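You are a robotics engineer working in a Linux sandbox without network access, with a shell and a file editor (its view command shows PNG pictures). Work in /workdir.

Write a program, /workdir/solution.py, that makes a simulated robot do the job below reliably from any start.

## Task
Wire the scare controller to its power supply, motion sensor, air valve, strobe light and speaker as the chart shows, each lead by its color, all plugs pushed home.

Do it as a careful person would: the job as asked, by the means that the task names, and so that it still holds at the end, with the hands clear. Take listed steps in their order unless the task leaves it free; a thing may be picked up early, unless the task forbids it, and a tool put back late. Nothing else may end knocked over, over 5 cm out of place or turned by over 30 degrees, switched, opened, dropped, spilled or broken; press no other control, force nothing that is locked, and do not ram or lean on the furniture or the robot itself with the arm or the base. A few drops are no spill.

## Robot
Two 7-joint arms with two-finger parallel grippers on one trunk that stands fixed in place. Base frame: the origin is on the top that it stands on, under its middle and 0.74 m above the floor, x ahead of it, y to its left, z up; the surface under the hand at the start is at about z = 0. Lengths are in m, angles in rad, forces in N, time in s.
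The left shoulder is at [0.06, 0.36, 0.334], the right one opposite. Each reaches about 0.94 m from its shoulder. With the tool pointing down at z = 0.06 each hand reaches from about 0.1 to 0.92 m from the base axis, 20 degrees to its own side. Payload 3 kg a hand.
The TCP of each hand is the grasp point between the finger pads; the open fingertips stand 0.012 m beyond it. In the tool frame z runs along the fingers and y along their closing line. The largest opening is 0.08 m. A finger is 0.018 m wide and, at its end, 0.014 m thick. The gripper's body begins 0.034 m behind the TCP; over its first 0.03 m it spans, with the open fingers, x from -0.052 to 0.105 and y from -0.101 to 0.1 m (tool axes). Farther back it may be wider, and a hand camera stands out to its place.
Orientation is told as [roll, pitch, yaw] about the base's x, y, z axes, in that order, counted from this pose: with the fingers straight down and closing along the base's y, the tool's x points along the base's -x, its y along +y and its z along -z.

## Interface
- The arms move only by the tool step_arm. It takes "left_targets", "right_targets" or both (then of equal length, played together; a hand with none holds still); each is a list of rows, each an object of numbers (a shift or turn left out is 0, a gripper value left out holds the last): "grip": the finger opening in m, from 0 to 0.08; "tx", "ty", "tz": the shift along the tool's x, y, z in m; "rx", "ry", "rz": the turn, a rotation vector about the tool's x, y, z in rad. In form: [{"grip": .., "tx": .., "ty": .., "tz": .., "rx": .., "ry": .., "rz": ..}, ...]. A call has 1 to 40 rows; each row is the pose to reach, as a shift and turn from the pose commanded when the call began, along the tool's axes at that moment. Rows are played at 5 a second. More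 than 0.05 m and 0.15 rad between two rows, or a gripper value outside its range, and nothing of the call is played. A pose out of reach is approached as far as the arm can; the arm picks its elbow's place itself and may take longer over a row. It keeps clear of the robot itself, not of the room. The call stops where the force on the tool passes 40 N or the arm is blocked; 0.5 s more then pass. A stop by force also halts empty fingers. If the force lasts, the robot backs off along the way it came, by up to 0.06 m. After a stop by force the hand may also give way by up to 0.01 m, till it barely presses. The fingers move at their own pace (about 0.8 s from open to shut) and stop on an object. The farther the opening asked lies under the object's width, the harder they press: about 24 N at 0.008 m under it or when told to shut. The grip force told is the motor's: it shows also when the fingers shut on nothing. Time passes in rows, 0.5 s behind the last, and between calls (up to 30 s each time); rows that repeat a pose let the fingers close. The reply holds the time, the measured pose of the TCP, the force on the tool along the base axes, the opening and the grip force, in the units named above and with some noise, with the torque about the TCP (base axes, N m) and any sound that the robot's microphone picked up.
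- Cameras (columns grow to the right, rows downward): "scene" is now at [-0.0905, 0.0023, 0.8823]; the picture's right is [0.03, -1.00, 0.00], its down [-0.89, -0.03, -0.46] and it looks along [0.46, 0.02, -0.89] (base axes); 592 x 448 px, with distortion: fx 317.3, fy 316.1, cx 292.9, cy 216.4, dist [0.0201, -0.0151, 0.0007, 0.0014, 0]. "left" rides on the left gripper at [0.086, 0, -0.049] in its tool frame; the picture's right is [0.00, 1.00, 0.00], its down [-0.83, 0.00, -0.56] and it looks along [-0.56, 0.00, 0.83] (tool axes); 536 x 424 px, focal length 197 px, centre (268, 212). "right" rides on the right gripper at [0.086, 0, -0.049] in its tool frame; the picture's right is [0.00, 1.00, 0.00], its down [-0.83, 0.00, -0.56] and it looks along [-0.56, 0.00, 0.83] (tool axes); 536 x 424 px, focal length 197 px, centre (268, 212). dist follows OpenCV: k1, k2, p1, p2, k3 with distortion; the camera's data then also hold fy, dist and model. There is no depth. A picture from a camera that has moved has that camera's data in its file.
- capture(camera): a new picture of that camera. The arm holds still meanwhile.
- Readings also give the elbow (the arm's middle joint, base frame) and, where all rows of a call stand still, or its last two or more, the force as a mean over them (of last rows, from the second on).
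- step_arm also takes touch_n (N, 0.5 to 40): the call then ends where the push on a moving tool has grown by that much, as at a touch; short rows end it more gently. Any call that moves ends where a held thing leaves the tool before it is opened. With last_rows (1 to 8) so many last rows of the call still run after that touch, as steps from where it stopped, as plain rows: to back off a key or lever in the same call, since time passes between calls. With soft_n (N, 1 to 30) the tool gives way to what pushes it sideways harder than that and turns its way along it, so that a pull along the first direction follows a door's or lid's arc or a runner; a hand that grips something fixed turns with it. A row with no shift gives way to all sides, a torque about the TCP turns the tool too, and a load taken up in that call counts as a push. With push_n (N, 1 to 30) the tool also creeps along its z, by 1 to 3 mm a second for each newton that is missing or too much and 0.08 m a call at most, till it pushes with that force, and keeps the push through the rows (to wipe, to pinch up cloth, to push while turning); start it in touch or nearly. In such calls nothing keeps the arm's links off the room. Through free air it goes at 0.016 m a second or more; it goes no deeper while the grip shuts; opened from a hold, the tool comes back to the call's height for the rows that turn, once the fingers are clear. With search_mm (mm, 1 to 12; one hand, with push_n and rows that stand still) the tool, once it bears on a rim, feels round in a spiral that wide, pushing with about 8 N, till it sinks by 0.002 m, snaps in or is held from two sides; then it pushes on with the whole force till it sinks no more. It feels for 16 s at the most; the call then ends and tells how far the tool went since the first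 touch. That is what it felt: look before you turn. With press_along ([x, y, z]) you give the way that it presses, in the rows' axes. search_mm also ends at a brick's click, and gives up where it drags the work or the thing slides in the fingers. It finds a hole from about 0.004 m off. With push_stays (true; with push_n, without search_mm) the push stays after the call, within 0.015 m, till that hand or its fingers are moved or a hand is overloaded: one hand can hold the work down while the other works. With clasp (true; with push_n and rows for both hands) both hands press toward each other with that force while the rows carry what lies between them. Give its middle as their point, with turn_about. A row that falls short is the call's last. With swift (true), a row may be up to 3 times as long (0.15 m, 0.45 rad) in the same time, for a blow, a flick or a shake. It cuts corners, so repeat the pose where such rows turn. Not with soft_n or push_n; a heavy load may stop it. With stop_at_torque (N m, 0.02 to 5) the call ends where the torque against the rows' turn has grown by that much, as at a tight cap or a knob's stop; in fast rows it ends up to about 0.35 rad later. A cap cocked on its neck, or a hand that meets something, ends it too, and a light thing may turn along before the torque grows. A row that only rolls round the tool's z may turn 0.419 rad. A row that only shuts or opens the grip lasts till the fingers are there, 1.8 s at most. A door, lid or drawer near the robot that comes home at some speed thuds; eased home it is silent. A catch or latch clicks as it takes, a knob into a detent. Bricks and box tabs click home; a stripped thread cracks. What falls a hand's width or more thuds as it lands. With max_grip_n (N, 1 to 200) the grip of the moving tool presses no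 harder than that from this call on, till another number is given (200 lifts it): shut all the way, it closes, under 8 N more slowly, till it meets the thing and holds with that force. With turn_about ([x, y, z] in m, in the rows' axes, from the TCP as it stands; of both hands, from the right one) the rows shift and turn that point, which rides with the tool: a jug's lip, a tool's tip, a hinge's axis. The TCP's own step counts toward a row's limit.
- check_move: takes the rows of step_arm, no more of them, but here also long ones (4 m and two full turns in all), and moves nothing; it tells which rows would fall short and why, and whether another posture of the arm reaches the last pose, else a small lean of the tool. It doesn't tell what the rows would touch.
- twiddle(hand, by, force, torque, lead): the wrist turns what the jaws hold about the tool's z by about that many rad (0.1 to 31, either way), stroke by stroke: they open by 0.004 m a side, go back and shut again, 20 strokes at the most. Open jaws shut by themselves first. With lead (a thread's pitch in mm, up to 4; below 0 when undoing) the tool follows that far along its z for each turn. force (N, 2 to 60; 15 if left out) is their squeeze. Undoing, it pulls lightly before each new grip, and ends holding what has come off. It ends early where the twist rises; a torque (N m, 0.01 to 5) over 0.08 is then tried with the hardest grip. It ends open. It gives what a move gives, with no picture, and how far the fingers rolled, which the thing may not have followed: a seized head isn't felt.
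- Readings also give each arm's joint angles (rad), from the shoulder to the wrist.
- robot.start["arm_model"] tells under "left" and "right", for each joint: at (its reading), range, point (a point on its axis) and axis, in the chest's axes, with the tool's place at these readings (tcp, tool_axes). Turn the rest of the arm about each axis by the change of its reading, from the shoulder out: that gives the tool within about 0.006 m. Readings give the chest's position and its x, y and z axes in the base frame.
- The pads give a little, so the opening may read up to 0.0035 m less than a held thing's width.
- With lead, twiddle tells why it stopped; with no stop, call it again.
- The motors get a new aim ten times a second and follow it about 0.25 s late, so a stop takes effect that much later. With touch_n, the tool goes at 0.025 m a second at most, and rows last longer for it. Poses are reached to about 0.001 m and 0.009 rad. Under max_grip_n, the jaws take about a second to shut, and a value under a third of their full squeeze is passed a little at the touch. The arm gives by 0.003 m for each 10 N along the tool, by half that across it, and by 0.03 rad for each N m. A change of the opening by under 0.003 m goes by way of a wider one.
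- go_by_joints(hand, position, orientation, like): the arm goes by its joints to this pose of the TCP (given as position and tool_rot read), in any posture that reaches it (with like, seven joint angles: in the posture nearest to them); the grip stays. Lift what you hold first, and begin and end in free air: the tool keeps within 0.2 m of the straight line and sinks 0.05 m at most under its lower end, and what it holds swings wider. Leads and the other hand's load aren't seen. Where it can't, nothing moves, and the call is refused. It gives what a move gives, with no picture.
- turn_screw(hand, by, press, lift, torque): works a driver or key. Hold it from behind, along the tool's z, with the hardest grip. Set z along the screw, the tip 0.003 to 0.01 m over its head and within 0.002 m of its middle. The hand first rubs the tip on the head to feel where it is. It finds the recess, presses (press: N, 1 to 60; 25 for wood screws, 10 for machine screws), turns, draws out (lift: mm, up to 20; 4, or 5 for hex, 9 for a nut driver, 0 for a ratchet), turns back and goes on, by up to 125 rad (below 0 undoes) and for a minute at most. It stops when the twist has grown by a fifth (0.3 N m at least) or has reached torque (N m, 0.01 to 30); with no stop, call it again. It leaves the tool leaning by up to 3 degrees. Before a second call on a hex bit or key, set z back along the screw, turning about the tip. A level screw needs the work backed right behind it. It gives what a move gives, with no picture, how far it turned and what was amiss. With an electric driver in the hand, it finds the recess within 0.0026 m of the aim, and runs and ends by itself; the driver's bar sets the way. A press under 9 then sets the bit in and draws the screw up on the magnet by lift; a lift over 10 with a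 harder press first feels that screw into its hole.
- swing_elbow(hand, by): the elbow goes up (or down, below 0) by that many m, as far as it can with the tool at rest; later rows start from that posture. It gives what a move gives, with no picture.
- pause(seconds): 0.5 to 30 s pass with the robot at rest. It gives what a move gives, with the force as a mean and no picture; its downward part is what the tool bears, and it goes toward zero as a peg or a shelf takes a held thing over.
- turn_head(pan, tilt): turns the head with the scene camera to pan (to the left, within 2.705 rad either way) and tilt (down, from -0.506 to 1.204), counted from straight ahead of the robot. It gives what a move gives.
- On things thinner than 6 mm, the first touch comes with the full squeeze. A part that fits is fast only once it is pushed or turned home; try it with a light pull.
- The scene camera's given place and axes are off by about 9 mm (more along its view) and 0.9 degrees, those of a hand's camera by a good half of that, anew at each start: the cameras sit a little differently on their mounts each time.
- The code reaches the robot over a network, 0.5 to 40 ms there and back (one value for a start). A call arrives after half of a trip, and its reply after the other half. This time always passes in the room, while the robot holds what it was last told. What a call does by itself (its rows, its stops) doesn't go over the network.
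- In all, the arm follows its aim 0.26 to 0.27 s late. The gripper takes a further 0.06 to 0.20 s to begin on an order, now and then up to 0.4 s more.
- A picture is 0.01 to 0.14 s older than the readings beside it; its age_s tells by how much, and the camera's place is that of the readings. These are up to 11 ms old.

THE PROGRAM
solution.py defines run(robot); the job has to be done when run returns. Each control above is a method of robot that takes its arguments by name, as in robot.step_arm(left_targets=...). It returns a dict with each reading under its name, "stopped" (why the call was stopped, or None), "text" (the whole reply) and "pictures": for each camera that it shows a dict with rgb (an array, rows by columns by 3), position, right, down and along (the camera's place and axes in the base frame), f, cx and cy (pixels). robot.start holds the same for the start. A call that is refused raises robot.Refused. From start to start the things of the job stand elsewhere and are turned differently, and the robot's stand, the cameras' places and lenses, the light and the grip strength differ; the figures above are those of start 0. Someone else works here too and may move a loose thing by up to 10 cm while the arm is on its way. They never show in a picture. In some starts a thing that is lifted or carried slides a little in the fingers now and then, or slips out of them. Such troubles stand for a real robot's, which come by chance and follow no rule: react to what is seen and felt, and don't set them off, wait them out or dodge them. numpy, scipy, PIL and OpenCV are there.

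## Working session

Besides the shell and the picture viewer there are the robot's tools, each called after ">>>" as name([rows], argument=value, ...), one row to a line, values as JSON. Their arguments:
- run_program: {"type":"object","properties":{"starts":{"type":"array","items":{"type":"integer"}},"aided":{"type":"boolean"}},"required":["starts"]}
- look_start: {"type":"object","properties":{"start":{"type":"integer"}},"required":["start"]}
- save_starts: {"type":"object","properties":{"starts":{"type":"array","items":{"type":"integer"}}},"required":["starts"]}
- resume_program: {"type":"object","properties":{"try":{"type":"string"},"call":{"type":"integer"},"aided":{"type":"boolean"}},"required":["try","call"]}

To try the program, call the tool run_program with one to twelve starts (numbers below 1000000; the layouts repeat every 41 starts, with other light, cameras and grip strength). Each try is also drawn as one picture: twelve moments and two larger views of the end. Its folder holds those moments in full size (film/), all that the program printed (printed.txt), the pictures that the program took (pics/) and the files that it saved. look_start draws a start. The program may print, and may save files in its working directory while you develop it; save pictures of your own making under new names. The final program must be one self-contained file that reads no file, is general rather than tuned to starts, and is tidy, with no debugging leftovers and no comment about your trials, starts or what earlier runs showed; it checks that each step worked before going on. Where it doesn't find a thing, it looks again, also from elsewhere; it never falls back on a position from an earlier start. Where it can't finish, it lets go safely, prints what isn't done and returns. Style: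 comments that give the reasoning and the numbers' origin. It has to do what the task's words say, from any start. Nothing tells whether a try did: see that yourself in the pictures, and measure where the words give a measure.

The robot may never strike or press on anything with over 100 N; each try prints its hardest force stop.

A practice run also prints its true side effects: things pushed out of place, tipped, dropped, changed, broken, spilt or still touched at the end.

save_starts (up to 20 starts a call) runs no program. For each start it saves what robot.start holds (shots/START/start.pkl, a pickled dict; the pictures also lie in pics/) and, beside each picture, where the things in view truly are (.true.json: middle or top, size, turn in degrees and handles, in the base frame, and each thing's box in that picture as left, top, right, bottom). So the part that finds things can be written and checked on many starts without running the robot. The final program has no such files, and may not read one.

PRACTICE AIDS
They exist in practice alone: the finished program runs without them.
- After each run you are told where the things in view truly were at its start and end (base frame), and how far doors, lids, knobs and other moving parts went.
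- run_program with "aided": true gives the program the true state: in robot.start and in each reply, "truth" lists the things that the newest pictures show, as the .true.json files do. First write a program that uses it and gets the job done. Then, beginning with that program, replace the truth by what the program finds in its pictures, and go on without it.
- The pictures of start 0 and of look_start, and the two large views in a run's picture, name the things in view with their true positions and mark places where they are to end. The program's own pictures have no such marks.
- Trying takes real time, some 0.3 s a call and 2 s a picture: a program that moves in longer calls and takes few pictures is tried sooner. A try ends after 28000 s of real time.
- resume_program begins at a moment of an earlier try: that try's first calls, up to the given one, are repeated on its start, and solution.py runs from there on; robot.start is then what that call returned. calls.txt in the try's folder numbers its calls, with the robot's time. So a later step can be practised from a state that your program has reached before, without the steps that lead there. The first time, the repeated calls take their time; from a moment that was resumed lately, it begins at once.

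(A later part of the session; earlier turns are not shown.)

View /workdir/runs/032_start216/film.png

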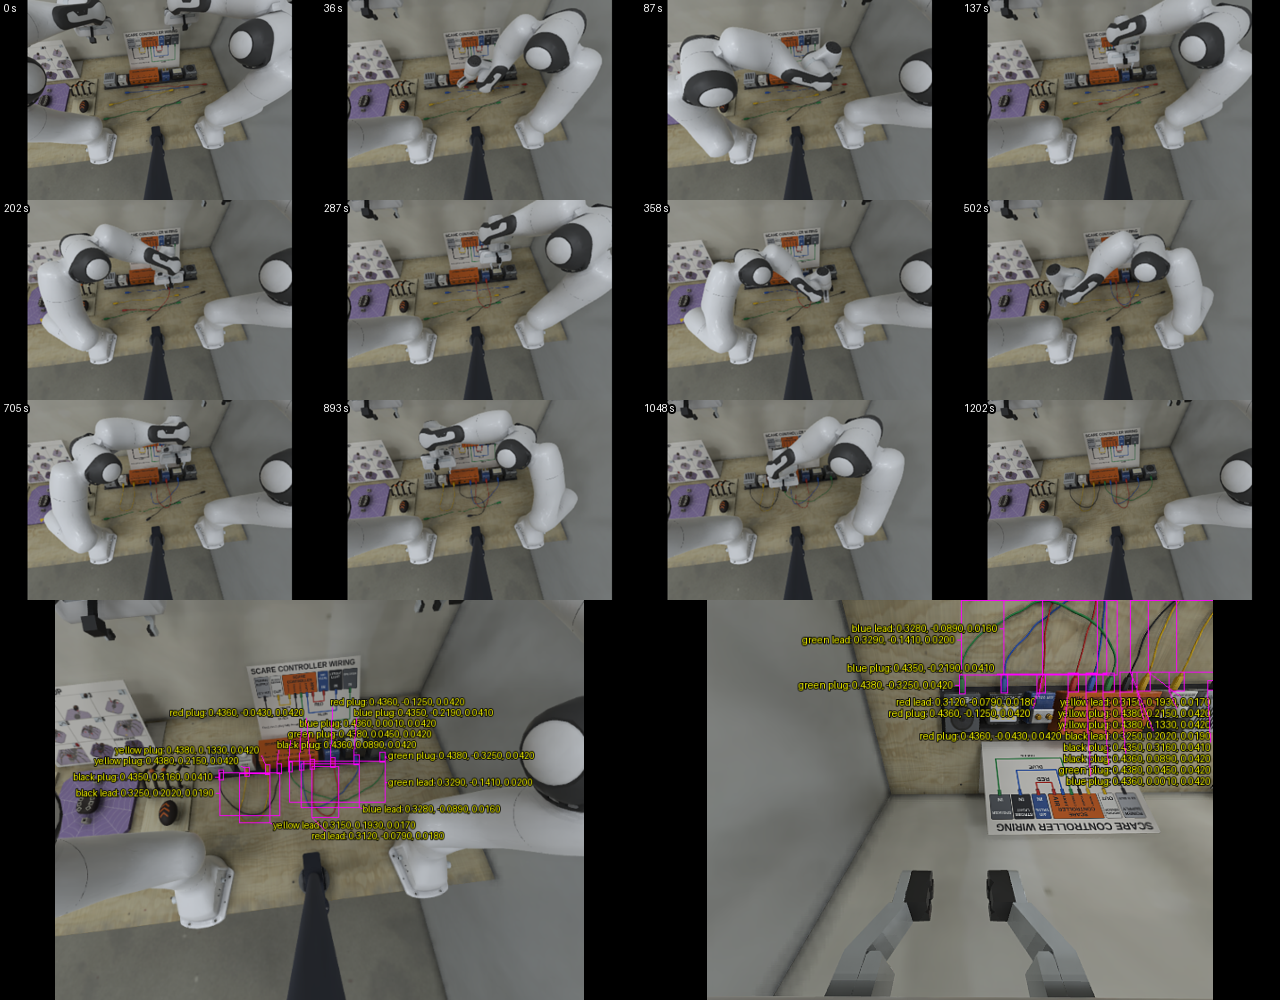

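>>> run_program(starts=[217,218,219,220,221,222,223,224,225,226,227,228])

```text
start 217: the program ran to its end; ended at 1346 s after 682 calls; force stops 0; side effects: none; picture: runs/033_start217/film.png
truly, at the start (base frame, m): yellow lead middle [0.392, -0.018, 0.003]; yellow plug middle [0.41, 0.221, 0.007], turned -1.0 degrees; yellow plug middle [0.37, -0.257, 0.007], turned -4.0 degrees; black lead middle [0.25, -0.188, 0.003]; black plug middle [0.226, 0.048, 0.007], turned 6.0 degrees; black plug middle [0.272, -0.425, 0.007], turned -175.0 degrees; green lead middle [0.368, 0.074, 0.003]; green plug middle [0.407, 0.346, 0.007], turned -8.0 degrees; green plug middle [0.326, -0.198, 0.007], turned 171.0 degrees; blue lead middle [0.411, -0.102, 0.003]; blue plug middle [0.425, 0.135, 0.007], turned 179.0 degrees; blue plug middle [0.398, -0.34, 0.007], turned 2.0 degrees; red lead middle [0.316, -0.039, 0.003]; red plug middle [0.319, 0.199, 0.007], turned -1.0 degrees; red plug middle [0.312, -0.276, 0.007], turned 0.0 degrees; wiring chart middle [0.677, -0.107, 0.133], turned -90.0 degrees
truly, at the end (base frame, m): yellow lead middle [0.358, 0.105, 0.022]; yellow plug middle [0.438, 0.215, 0.042], turned -17.0 degrees; yellow plug middle [0.438, 0.133, 0.042], turned 140.0 degrees; black lead middle [0.321, 0.201, 0.019]; black plug middle [0.436, 0.315, 0.042], turned -82.0 degrees; black plug middle [0.436, 0.089, 0.042], turned -125.0 degrees; green lead middle [0.335, -0.124, 0.017]; green plug middle [0.438, 0.045, 0.042], turned -55.0 degrees; green plug middle [0.438, -0.325, 0.042], turned -110.0 degrees; blue lead middle [0.326, -0.091, 0.017]; blue plug middle [0.436, 0.001, 0.042], turned -60.0 degrees; blue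 plug middle [0.436, -0.218, 0.042], turned -136.0 degrees; red lead middle [0.348, -0.057, 0.025]; red plug middle [0.436, -0.043, 0.042], turned 90.0 degrees; red plug middle [0.436, -0.125, 0.042], turned -92.0 degrees
Once more for the green lead: the fingers shut to 0.0000 m
Once more for the red lead: it snagged on something
All ten plugs sit where the chart shows them, and each was pressed home.

start 218: the program ran to its end; ended at 1402 s after 723 calls; force stops 0; side effects: none; picture: runs/033_start218/film.png
truly, at the start (base frame, m): yellow lead middle [0.418, -0.01, 0.003]; yellow plug middle [0.415, 0.23, 0.007], turned -180.0 degrees; yellow plug middle [0.421, -0.25, 0.007], turned 1.0 degrees; black lead middle [0.16, -0.047, 0.003]; black plug middle [0.14, 0.19, 0.007], turned 5.0 degrees; black plug middle [0.177, -0.284, 0.007], turned -176.0 degrees; green lead middle [0.316, 0.084, 0.003]; green plug middle [0.275, 0.355, 0.007], turned -170.0 degrees; green plug middle [0.359, -0.186, 0.007], turned -170.0 degrees; blue lead middle [0.392, -0.134, 0.003]; blue plug middle [0.412, 0.102, 0.007], turned -5.0 degrees; blue plug middle [0.371, -0.371, 0.007], turned 174.0 degrees; red lead middle [0.301, -0.045, 0.004]; red plug middle [0.357, 0.172, 0.007], turned -39.0 degrees; red plug middle [0.328, -0.277, 0.007], turned -175.0 degrees; wiring chart middle [0.676, 0.092, 0.133], turned -91.0 degrees
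truly, at the end (base frame, m): yellow lead middle [0.341, 0.115, 0.02]; yellow plug middle [0.438, 0.215, 0.042], turned -86.0 degrees; yellow plug middle [0.438, 0.133, 0.042], turned -126.0 degrees; black lead middle [0.321, 0.202, 0.02]; black plug middle [0.436, 0.315, 0.042], turned -79.0 degrees; black plug middle [0.436, 0.089, 0.042], turned -97.0 degrees; green lead middle [0.332, -0.128, 0.016]; green plug middle [0.438, 0.045, 0.042], turned 89.0 degrees; green plug middle [0.438, -0.325, 0.042], turned -99.0 degrees; blue lead middle [0.323, -0.094, 0.015]; blue plug middle [0.436, 0.001, 0.041], turned -2.0 degrees; blue plug middle [0.436, -0.218, 0.041], turned 173.0 degrees; red lead middle [0.372, -0.021, 0.032]; red plug middle [0.436, -0.043, 0.042], turned 89.0 degrees; red plug middle [0.436, -0.125, 0.042], turned -89.0 degrees
Once more for the yellow lead: stopped in row 7 (left hand): the held thing left the tool; the commanded pose is now the measured one
Once more for the green lead: it snagged on something
Once more for the green lead: it snagged on something
Once more for the red lead: it snagged on something
Once more for the red lead: another lead hangs over the plug
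Once more for the red lead: it snagged on something
All ten plugs sit where the chart shows them, and each was pressed home.

start 219: the program ran to its end; ended at 1370 s after 724 calls; force stops 0; side effects: none; picture: runs/033_start219/film.png
truly, at the start (base frame, m): yellow lead middle [0.43, 0.055, 0.003]; yellow plug middle [0.428, 0.295, 0.007], turned 180.0 degrees; yellow plug middle [0.431, -0.185, 0.007], turned 1.0 degrees; black lead middle [0.181, -0.003, 0.003]; black plug middle [0.175, 0.234, 0.007], turned 2.0 degrees; black plug middle [0.186, -0.241, 0.007], turned -179.0 degrees; green lead middle [0.305, 0.005, 0.003]; green plug middle [0.266, 0.275, 0.007], turned -171.0 degrees; green plug middle [0.35, -0.264, 0.007], turned 4.0 degrees; blue lead middle [0.32, 0.083, 0.004]; blue plug middle [0.309, 0.32, 0.007], turned -179.0 degrees; blue plug middle [0.318, -0.155, 0.008], turned -66.0 degrees; red lead middle [0.361, -0.074, 0.003]; red plug middle [0.311, 0.158, 0.007], turned 13.0 degrees; red plug middle [0.404, -0.308, 0.007], turned 11.0 degrees; wiring chart middle [0.678, 0.04, 0.133], turned -90.0 degrees
truly, at the end (base frame, m): yellow lead middle [0.367, 0.146, 0.023]; yellow plug middle [0.438, 0.265, 0.042], turned -57.0 degrees; yellow plug middle [0.438, 0.183, 0.042], turned -99.0 degrees; black lead middle [0.321, 0.251, 0.019]; black plug middle [0.436, 0.365, 0.042], turned -67.0 degrees; black plug middle [0.436, 0.139, 0.042], turned -104.0 degrees; green lead middle [0.332, -0.079, 0.015]; green plug middle [0.438, 0.095, 0.042], turned -63.0 degrees; green plug middle [0.438, -0.275, 0.042], turned -117.0 degrees; blue lead middle [0.328, -0.053, 0.015]; blue plug middle [0.436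, 0.051, 0.042], turned 93.0 degrees; blue plug middle [0.436, -0.168, 0.042], turned -127.0 degrees; red lead middle [0.334, -0.024, 0.02]; red plug middle [0.436, 0.007, 0.042], turned -89.0 degrees; red plug middle [0.436, -0.075, 0.042], turned 111.0 degrees
Once more for the yellow lead: the fingers shut to 0.0000 m
Once more for the yellow lead: a finger landed on something
Once more for the yellow lead: a finger landed on something
Once more for the blue lead: it snagged on something
Once more for the black lead: the arm can't make that move
Once more for the black lead: the arm can't make that move
All ten plugs sit where the chart shows them, and each was pressed home.

start 220: the program ran to its end; ended at 1237 s after 652 calls; force stops 0; side effects: none; picture: runs/033_start220/film.png
truly, at the start (base frame, m): yellow lead middle [0.391, 0.083, 0.003]; yellow plug middle [0.374, 0.322, 0.007], turned -176.0 degrees; yellow plug middle [0.406, -0.157, 0.007], turned 4.0 degrees; black lead middle [0.146, 0.032, 0.003]; black plug middle [0.147, 0.27, 0.007], turned 0.0 degrees; black plug middle [0.143, -0.206, 0.007], turned 179.0 degrees; green lead middle [0.235, 0.031, 0.003]; green plug middle [0.27, 0.304, 0.007], turned -7.0 degrees; green plug middle [0.198, -0.241, 0.007], turned 172.0 degrees; blue lead middle [0.36, -0.117, 0.003]; blue plug middle [0.361, 0.121, 0.007], turned 179.0 degrees; blue plug middle [0.358, -0.355, 0.007], turned 0.0 degrees; red lead middle [0.42, -0.069, 0.003]; red plug middle [0.408, 0.169, 0.007], turned 3.0 degrees; red plug middle [0.43, -0.306, 0.007], turned 3.0 degrees; short spider leg middle [0.443, 0.457, 0.055], turned 0.0 degrees
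truly, at the end (base frame, m): yellow lead middle [0.355, 0.109, 0.02]; yellow plug middle [0.438, 0.215, 0.042], turned 52.0 degrees; yellow plug middle [0.438, 0.133, 0.042], turned -90.0 degrees; black lead middle [0.353, 0.16, 0.022]; black plug middle [0.436, 0.315, 0.042], turned -81.0 degrees; black plug middle [0.436, 0.089, 0.042], turned -93.0 degrees; green lead middle [0.342, -0.124, 0.018]; green plug middle [0.438, 0.045, 0.042], turned -74.0 degrees; green plug middle [0.438, -0.325, 0.042], turned -100.0 degrees; blue lead middle [0.348, -0.089, 0.017]; blue plug middle [0.436, 0.001, 0.042], turned 67.0 degrees; blue plug middle [0.436, -0.218, 0.042], turned -90.0 degrees; red lead middle [0.362, -0.013, 0.028]; red plug middle [0.436, -0.043, 0.042], turned -90.0 degrees; red plug middle [0.436, -0.125, 0.042], turned -97.0 degrees
Once more for the yellow lead: it snagged on something
Once more for the yellow lead: the fingers shut to 0.0000 m
All ten plugs sit where the chart shows them, and each was pressed home.

start 221: the program ran to its end; ended at 994 s after 521 calls; force stops 0; side effects: none; picture: runs/033_start221/film.png
truly, at the start (base frame, m): yellow lead middle [0.37, -0.059, 0.003]; yellow plug middle [0.331, 0.177, 0.007], turned -170.0 degrees; yellow plug middle [0.422, -0.292, 0.007], turned 10.0 degrees; black lead middle [0.298, -0.273, 0.003]; black plug middle [0.26, -0.039, 0.007], turned -165.0 degrees; black plug middle [0.318, -0.509, 0.007], turned -176.0 degrees; green lead middle [0.289, -0.005, 0.003]; green plug middle [0.241, 0.265, 0.007], turned 10.0 degrees; green plug middle [0.334, -0.277, 0.007], turned -171.0 degrees; blue lead middle [0.372, -0.169, 0.004]; blue plug middle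 [0.372, 0.067, 0.007], turned 3.0 degrees; blue plug middle [0.376, -0.406, 0.007], turned -180.0 degrees; red lead middle [0.244, -0.138, 0.003]; red plug middle [0.232, 0.099, 0.007], turned 3.0 degrees; red plug middle [0.254, -0.376, 0.007], turned 3.0 degrees; wiring chart middle [0.673, -0.093, 0.133], turned -88.0 degrees
truly, at the end (base frame, m): yellow lead middle [0.376, 0.003, 0.024]; yellow plug middle [0.438, 0.115, 0.042], turned -84.0 degrees; yellow plug middle [0.438, 0.033, 0.042], turned -89.0 degrees; black lead middle [0.321, 0.099, 0.019]; black plug middle [0.436, 0.215, 0.042], turned -99.0 degrees; black plug middle [0.436, -0.011, 0.042], turned -103.0 degrees; green lead middle [0.332, -0.24, 0.014]; green plug middle [0.438, -0.055, 0.042], turned -90.0 degrees; green plug middle [0.438, -0.425, 0.042], turned 95.0 degrees; blue lead middle [0.325, -0.195, 0.018]; blue plug middle [0.436, -0.099, 0.042], turned -100.0 degrees; blue plug middle [0.436, -0.318, 0.042], turned 118.0 degrees; red lead middle [0.311, -0.191, 0.02]; red plug middle [0.436, -0.143, 0.042], turned 80.0 degrees; red plug middle [0.436, -0.225, 0.042], turned -107.0 degrees
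All ten plugs sit where the chart shows them, and each was pressed home.

start 222: the program ran to its end; ended at 1030 s after 537 calls; force stops 0; side effects: none; picture: runs/033_start222/film.png
truly, at the start (base frame, m): yellow lead middle [0.349, 0.078, 0.003]; yellow plug middle [0.398, 0.311, 0.007], turned 171.0 degrees; yellow plug middle [0.328, -0.157, 0.007], turned -173.0 degrees; black lead middle [0.166, -0.053, 0.003]; black plug middle [0.108, 0.177, 0.007], turned 15.0 degrees; black plug middle [0.223, -0.284, 0.007], turned -167.0 degrees; green lead middle [0.233, 0.094, 0.003]; green plug middle [0.289, 0.359, 0.007], turned 175.0 degrees; green plug middle [0.169, -0.172, 0.008], turned -73.0 degrees; blue lead middle [0.373, 0.015, 0.004]; blue plug middle [0.327, 0.246, 0.007], turned 14.0 degrees; blue plug middle [0.346, -0.213, 0.007], turned 156.0 degrees; red lead middle [0.266, -0.019, 0.004]; red plug middle [0.219, 0.212, 0.007], turned -40.0 degrees; red plug middle [0.297, -0.254, 0.007], turned -170.0 degrees; wiring chart middle [0.682, -0.007, 0.133], turned -89.0 degrees
truly, at the end (base frame, m): yellow lead middle [0.337, 0.133, 0.019]; yellow plug middle [0.438, 0.215, 0.042], turned 89.0 degrees; yellow plug middle [0.438, 0.133, 0.042], turned 107.0 degrees; black lead middle [0.321, 0.199, 0.02]; black plug middle [0.436, 0.315, 0.042], turned -119.0 degrees; black plug middle [0.436, 0.089, 0.042], turned -122.0 degrees; green lead middle [0.329, -0.14, 0.02]; green plug middle [0.438, 0.045, 0.042], turned -20.0 degrees; green plug middle [0.438, -0.325, 0.042], turned -105.0 degrees; blue lead middle [0.345, -0.066, 0.019]; blue plug middle [0.436, 0.001, 0.041], turned -18.0 degrees; blue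 plug middle [0.436, -0.218, 0.042], turned -90.0 degrees; red lead middle [0.312, -0.091, 0.017]; red plug middle [0.436, -0.043, 0.042], turned -85.0 degrees; red plug middle [0.436, -0.125, 0.042], turned -97.0 degrees
Once more for the black lead: the arm can't make that move
All ten plugs sit where the chart shows them, and each was pressed home.

start 223: the program ran to its end; ended at 1072 s after 556 calls; force stops 1, the hardest at 40 N; side effects: none; picture: runs/033_start223/film.png
truly, at the start (base frame, m): yellow lead middle [0.334, -0.078, 0.003]; yellow plug middle [0.301, 0.16, 0.007], turned -173.0 degrees; yellow plug middle [0.365, -0.315, 0.007], turned 8.0 degrees; black lead middle [0.158, -0.139, 0.003]; black plug middle [0.118, 0.096, 0.007], turned 10.0 degrees; black plug middle [0.196, -0.373, 0.007], turned -171.0 degrees; green lead middle [0.277, 0.016, 0.003]; green plug middle [0.267, 0.29, 0.007], turned 2.0 degrees; green plug middle [0.285, -0.259, 0.007], turned -178.0 degrees; blue lead middle [0.406, -0.251, 0.003]; blue plug middle [0.398, -0.013, 0.007], turned -178.0 degrees; blue plug middle [0.414, -0.489, 0.007], turned 2.0 degrees; red lead middle [0.281, -0.182, 0.003]; red plug middle [0.24, 0.052, 0.007], turned 10.0 degrees; red plug middle [0.321, -0.416, 0.007], turned 10.0 degrees; wiring chart middle [0.68, -0.059, 0.133], turned -89.0 degrees
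truly, at the end (base frame, m): yellow lead middle [0.338, 0.032, 0.018]; yellow plug middle [0.438, 0.115, 0.042], turned 90.0 degrees; yellow plug middle [0.438, 0.033, 0.042], turned 94.0 degrees; black lead middle [0.321, 0.101, 0.019]; black plug middle [0.436, 0.215, 0.042], turned 89.0 degrees; black plug middle [0.436, -0.011, 0.042], turned -119.0 degrees; green lead middle [0.331, -0.24, 0.015]; green plug middle [0.438, -0.055, 0.042], turned -77.0 degrees; green plug middle [0.438, -0.425, 0.042], turned 91.0 degrees; blue lead middle [0.35, -0.165, 0.018]; blue plug middle [0.436, -0.099, 0.042], turned -90.0 degrees; blue plug middle [0.436, -0.318, 0.042], turned -169.0 degrees; red lead middle [0.311, -0.192, 0.02]; red plug middle [0.436, -0.143, 0.042], turned -60.0 degrees; red plug middle [0.436, -0.225, 0.042], turned -109.0 degrees
All ten plugs sit where the chart shows them, and each was pressed home.

start 224: the program ran to its end; ended at 943 s after 498 calls; force stops 0; side effects: none; picture: runs/033_start224/film.png
truly, at the start (base frame, m): yellow lead middle [0.332, -0.049, 0.003]; yellow plug middle [0.32, 0.19, 0.007], turned -178.0 degrees; yellow plug middle [0.334, -0.289, 0.007], turned -4.0 degrees; black lead middle [0.17, -0.136, 0.003]; black plug middle [0.172, 0.102, 0.007], turned 0.0 degrees; green lead middle [0.289, 0.054, 0.003]; green plug middle [0.249, 0.326, 0.007], turned 8.0 degrees; green plug middle [0.327, -0.219, 0.007], turned -172.0 degrees; blue lead middle [0.361, -0.135, 0.003]; blue plug middle [0.374, 0.103, 0.007], turned 175.0 degrees; blue plug middle [0.344, -0.372, 0.007], turned 170.0 degrees; red lead middle [0.248, -0.067, 0.003]; red plug middle [0.247, 0.171, 0.007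], turned 0.0 degrees; red plug middle [0.248, -0.305, 0.007], turned 1.0 degrees; wiring chart middle [0.678, -0.073, 0.133], turned -86.0 degrees
truly, at the end (base frame, m): yellow lead middle [0.341, 0.066, 0.018]; yellow plug middle [0.438, 0.165, 0.042], turned 85.0 degrees; yellow plug middle [0.438, 0.083, 0.042], turned -158.0 degrees; black lead middle [0.321, 0.15, 0.019]; black plug middle [0.436, 0.265, 0.042], turned -89.0 degrees; black plug middle [0.436, 0.039, 0.042], turned -103.0 degrees; green lead middle [0.33, -0.19, 0.017]; green plug middle [0.438, -0.005, 0.042], turned -81.0 degrees; green plug middle [0.438, -0.375, 0.042], turned 103.0 degrees; blue lead middle [0.339, -0.121, 0.018]; blue plug middle [0.436, -0.049, 0.042], turned 88.0 degrees; blue plug middle [0.436, -0.268, 0.042], turned -125.0 degrees; red lead middle [0.311, -0.142, 0.02]; red plug middle [0.436, -0.093, 0.042], turned 59.0 degrees; red plug middle [0.436, -0.175, 0.042], turned -92.0 degrees
All ten plugs sit where the chart shows them, and each was pressed home.

start 225: the program ran to its end; ended at 1388 s after 705 calls; force stops 0; side effects: none; picture: runs/033_start225/film.png
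truly, at the start (base frame, m): yellow lead middle [0.376, 0.043, 0.003]; yellow plug middle [0.379, 0.283, 0.007], turned 179.0 degrees; yellow plug middle [0.37, -0.197, 0.007], turned 0.0 degrees; black lead middle [0.323, -0.158, 0.004]; black plug middle [0.287, 0.076, 0.007], turned -108.0 degrees; black plug middle [0.345, -0.395, 0.007], turned -172.0 degrees; green lead middle [0.306, 0.132, 0.003]; green plug middle [0.343, 0.404, 0.007], turned -8.0 degrees; green plug middle [0.267, -0.141, 0.007], turned 172.0 degrees; blue lead middle [0.398, -0.073, 0.003]; blue plug middle [0.4, 0.165, 0.007], turned -179.0 degrees; blue plug middle [0.389, -0.311, 0.007], turned 4.0 degrees; red lead middle [0.298, -0.07, 0.003]; red plug middle [0.325, 0.165, 0.007], turned -5.0 degrees; red plug middle [0.278, -0.306, 0.007], turned -6.0 degrees; wiring chart middle [0.68, 0.139, 0.133], turned -90.0 degrees
truly, at the end (base frame, m): yellow lead middle [0.315, 0.202, 0.019]; yellow plug middle [0.438, 0.265, 0.042], turned -94.0 degrees; yellow plug middle [0.438, 0.183, 0.042], turned -106.0 degrees; black lead middle [0.323, 0.248, 0.02]; black plug middle [0.436, 0.365, 0.042], turned -84.0 degrees; black plug middle [0.436, 0.139, 0.042], turned 97.0 degrees; green lead middle [0.33, -0.083, 0.019]; green plug middle [0.438, 0.095, 0.042], turned 87.0 degrees; green plug middle [0.438, -0.275, 0.042], turned 97.0 degrees; blue lead middle [0.322, -0.06, 0.016]; blue plug middle [0.436, 0.051, 0.042], turned 63.0 degrees; blue plug middle [0.436, -0.168, 0.042], turned 105.0 degrees; red lead middle [0.325, -0.038, 0.021]; red plug middle [0.436, 0.007, 0.042], turned 86.0 degrees; red plug middle [0.436, -0.075, 0.042], turned -83.0 degrees
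All ten plugs sit where the chart shows them, and each was pressed home.

start 226: the program ran to its end; ended at 1289 s after 669 calls; force stops 0; side effects: none; picture: runs/033_start226/film.png
truly, at the start (base frame, m): yellow lead middle [0.408, 0.086, 0.003]; yellow plug middle [0.387, 0.326, 0.007], turned -176.0 degrees; yellow plug middle [0.425, -0.153, 0.007], turned 5.0 degrees; black lead middle [0.194, 0.023, 0.003]; black plug middle [0.188, 0.261, 0.007], turned 1.0 degrees; black plug middle [0.198, -0.214, 0.007], turned -179.0 degrees; green lead middle [0.368, -0.025, 0.003]; green plug middle [0.405, 0.245, 0.007], turned 177.0 degrees; green plug middle [0.349, -0.297, 0.007], turned -180.0 degrees; blue lead middle [0.397, -0.071, 0.005]; blue plug middle [0.368, 0.165, 0.007], turned 3.0 degrees; blue plug middle [0.403, -0.307, 0.007], turned -7.0 degrees; red lead middle [0.385, -0.131, 0.004]; red plug middle [0.418, 0.103, 0.008], turned -71.0 degrees; red plug middle [0.354, -0.365, 0.007], turned -4.0 degrees; wiring chart middle [0.675, 0.096, 0.133], turned -92.0 degrees
truly, at the end (base frame, m): yellow lead middle [0.36, 0.106, 0.02]; yellow plug middle [0.438, 0.215, 0.042], turned -87.0 degrees; yellow plug middle [0.438, 0.133, 0.042], turned -82.0 degrees; black lead middle [0.348, 0.157, 0.023]; black plug middle [0.436, 0.315, 0.042], turned -56.0 degrees; black plug middle [0.436, 0.089, 0.041], turned 179.0 degrees; green lead middle [0.344, -0.119, 0.014]; green plug middle [0.438, 0.045, 0.042], turned -90.0 degrees; green plug middle [0.438, -0.325, 0.042], turned -103.0 degrees; blue lead middle [0.328, -0.085, 0.018]; blue plug middle [0.436, 0.001, 0.042], turned 37.0 degrees; blue plug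 middle [0.436, -0.218, 0.042], turned -168.0 degrees; red lead middle [0.311, -0.088, 0.02]; red plug middle [0.436, -0.043, 0.042], turned -80.0 degrees; red plug middle [0.436, -0.125, 0.042], turned 149.0 degrees
Once more for the black lead: the arm can't make that move
Once more for the red lead: it snagged on something
All ten plugs sit where the chart shows them, and each was pressed home.

start 227: the program ran to its end; ended at 1094 s after 578 calls; force stops 0; side effects: none; picture: runs/033_start227/film.png
truly, at the start (base frame, m): yellow lead middle [0.398, 0.022, 0.004]; yellow plug middle [0.422, 0.261, 0.007], turned -5.0 degrees; yellow plug middle [0.352, -0.212, 0.007], turned -63.0 degrees; black lead middle [0.328, -0.211, 0.003]; black plug middle [0.368, 0.023, 0.007], turned -8.0 degrees; black plug middle [0.284, -0.445, 0.007], turned 169.0 degrees; green lead middle [0.245, 0.116, 0.003]; green plug middle [0.229, 0.39, 0.007], turned 3.0 degrees; green plug middle [0.262, -0.158, 0.007], turned -176.0 degrees; blue lead middle [0.382, -0.087, 0.003]; blue plug middle [0.381, 0.15, 0.007], turned 178.0 degrees; blue plug middle [0.385, -0.322, 0.007], turned -8.0 degrees; red lead middle [0.255, -0.037, 0.004]; red plug middle [0.168, 0.177, 0.007], turned 38.0 degrees; red plug middle [0.285, -0.271, 0.007], turned -175.0 degrees; wiring chart middle [0.669, 0.036, 0.133], turned -92.0 degrees
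truly, at the end (base frame, m): yellow lead middle [0.315, 0.151, 0.019]; yellow plug middle [0.438, 0.215, 0.042], turned -74.0 degrees; yellow plug middle [0.438, 0.133, 0.042], turned 178.0 degrees; black lead middle [0.321, 0.197, 0.02]; black plug middle [0.436, 0.315, 0.042], turned -54.0 degrees; black plug middle [0.436, 0.089, 0.042], turned -130.0 degrees; green lead middle [0.328, -0.141, 0.021]; green plug middle [0.438, 0.045, 0.042], turned 3.0 degrees; green plug middle [0.438, -0.325, 0.042], turned -126.0 degrees; blue lead middle [0.327, -0.127, 0.016]; blue plug middle [0.436, 0.001, 0.042], turned 9.0 degrees; blue plug middle [0.436, -0.218, 0.042], turned 143.0 degrees; red lead middle [0.32, -0.118, 0.019]; red plug middle [0.436, -0.043, 0.042], turned -52.0 degrees; red plug middle [0.436, -0.125, 0.041], turned -163.0 degrees
All ten plugs sit where the chart shows them, and each was pressed home.

start 228: the program ran to its end; ended at 1219 s after 628 calls; force stops 0; side effects: none; picture: runs/033_start228/film.png
truly, at the start (base frame, m): yellow lead middle [0.379, -0.015, 0.003]; yellow plug middle [0.348, 0.223, 0.007], turned 7.0 degrees; yellow plug middle [0.414, -0.252, 0.007], turned -166.0 degrees; black lead middle [0.343, -0.199, 0.003]; black plug middle [0.284, 0.03, 0.007], turned -164.0 degrees; black plug middle [0.409, -0.426, 0.007], turned 13.0 degrees; green lead middle [0.263, 0.032, 0.003]; green plug middle [0.251, 0.306, 0.007], turned 2.0 degrees; green plug middle [0.273, -0.243, 0.007], turned -178.0 degrees; blue lead middle [0.409, -0.09, 0.003]; blue plug middle [0.418, 0.148, 0.007], turned 177.0 degrees; blue plug middle [0.399, -0.327, 0.007], turned -2.0 degrees; red lead middle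 [0.364, -0.09, 0.005]; red plug middle [0.385, 0.145, 0.007], turned 1.0 degrees; red plug middle [0.35, -0.326, 0.007], turned -134.0 degrees; wiring chart middle [0.668, 0.032, 0.133], turned -90.0 degrees
truly, at the end (base frame, m): yellow lead middle [0.331, 0.133, 0.021]; yellow plug middle [0.438, 0.215, 0.042], turned 74.0 degrees; yellow plug middle [0.438, 0.133, 0.042], turned 91.0 degrees; black lead middle [0.323, 0.21, 0.016]; black plug middle [0.436, 0.315, 0.042], turned -14.0 degrees; black plug middle [0.436, 0.089, 0.042], turned 153.0 degrees; green lead middle [0.331, -0.138, 0.016]; green plug middle [0.438, 0.045, 0.042], turned -80.0 degrees; green plug middle [0.438, -0.325, 0.042], turned -94.0 degrees; blue lead middle [0.358, -0.057, 0.028]; blue plug middle [0.436, 0.001, 0.042], turned 90.0 degrees; blue plug middle [0.436, -0.218, 0.042], turned -90.0 degrees; red lead middle [0.324, -0.039, 0.021]; red plug middle [0.436, -0.043, 0.042], turned -57.0 degrees; red plug middle [0.436, -0.125, 0.042], turned -108.0 degrees
Once more for the blue lead: it snagged on something
Once more for the blue lead: the fingers shut to 0.0056 m
All ten plugs sit where the chart shows them, and each was pressed home.
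```

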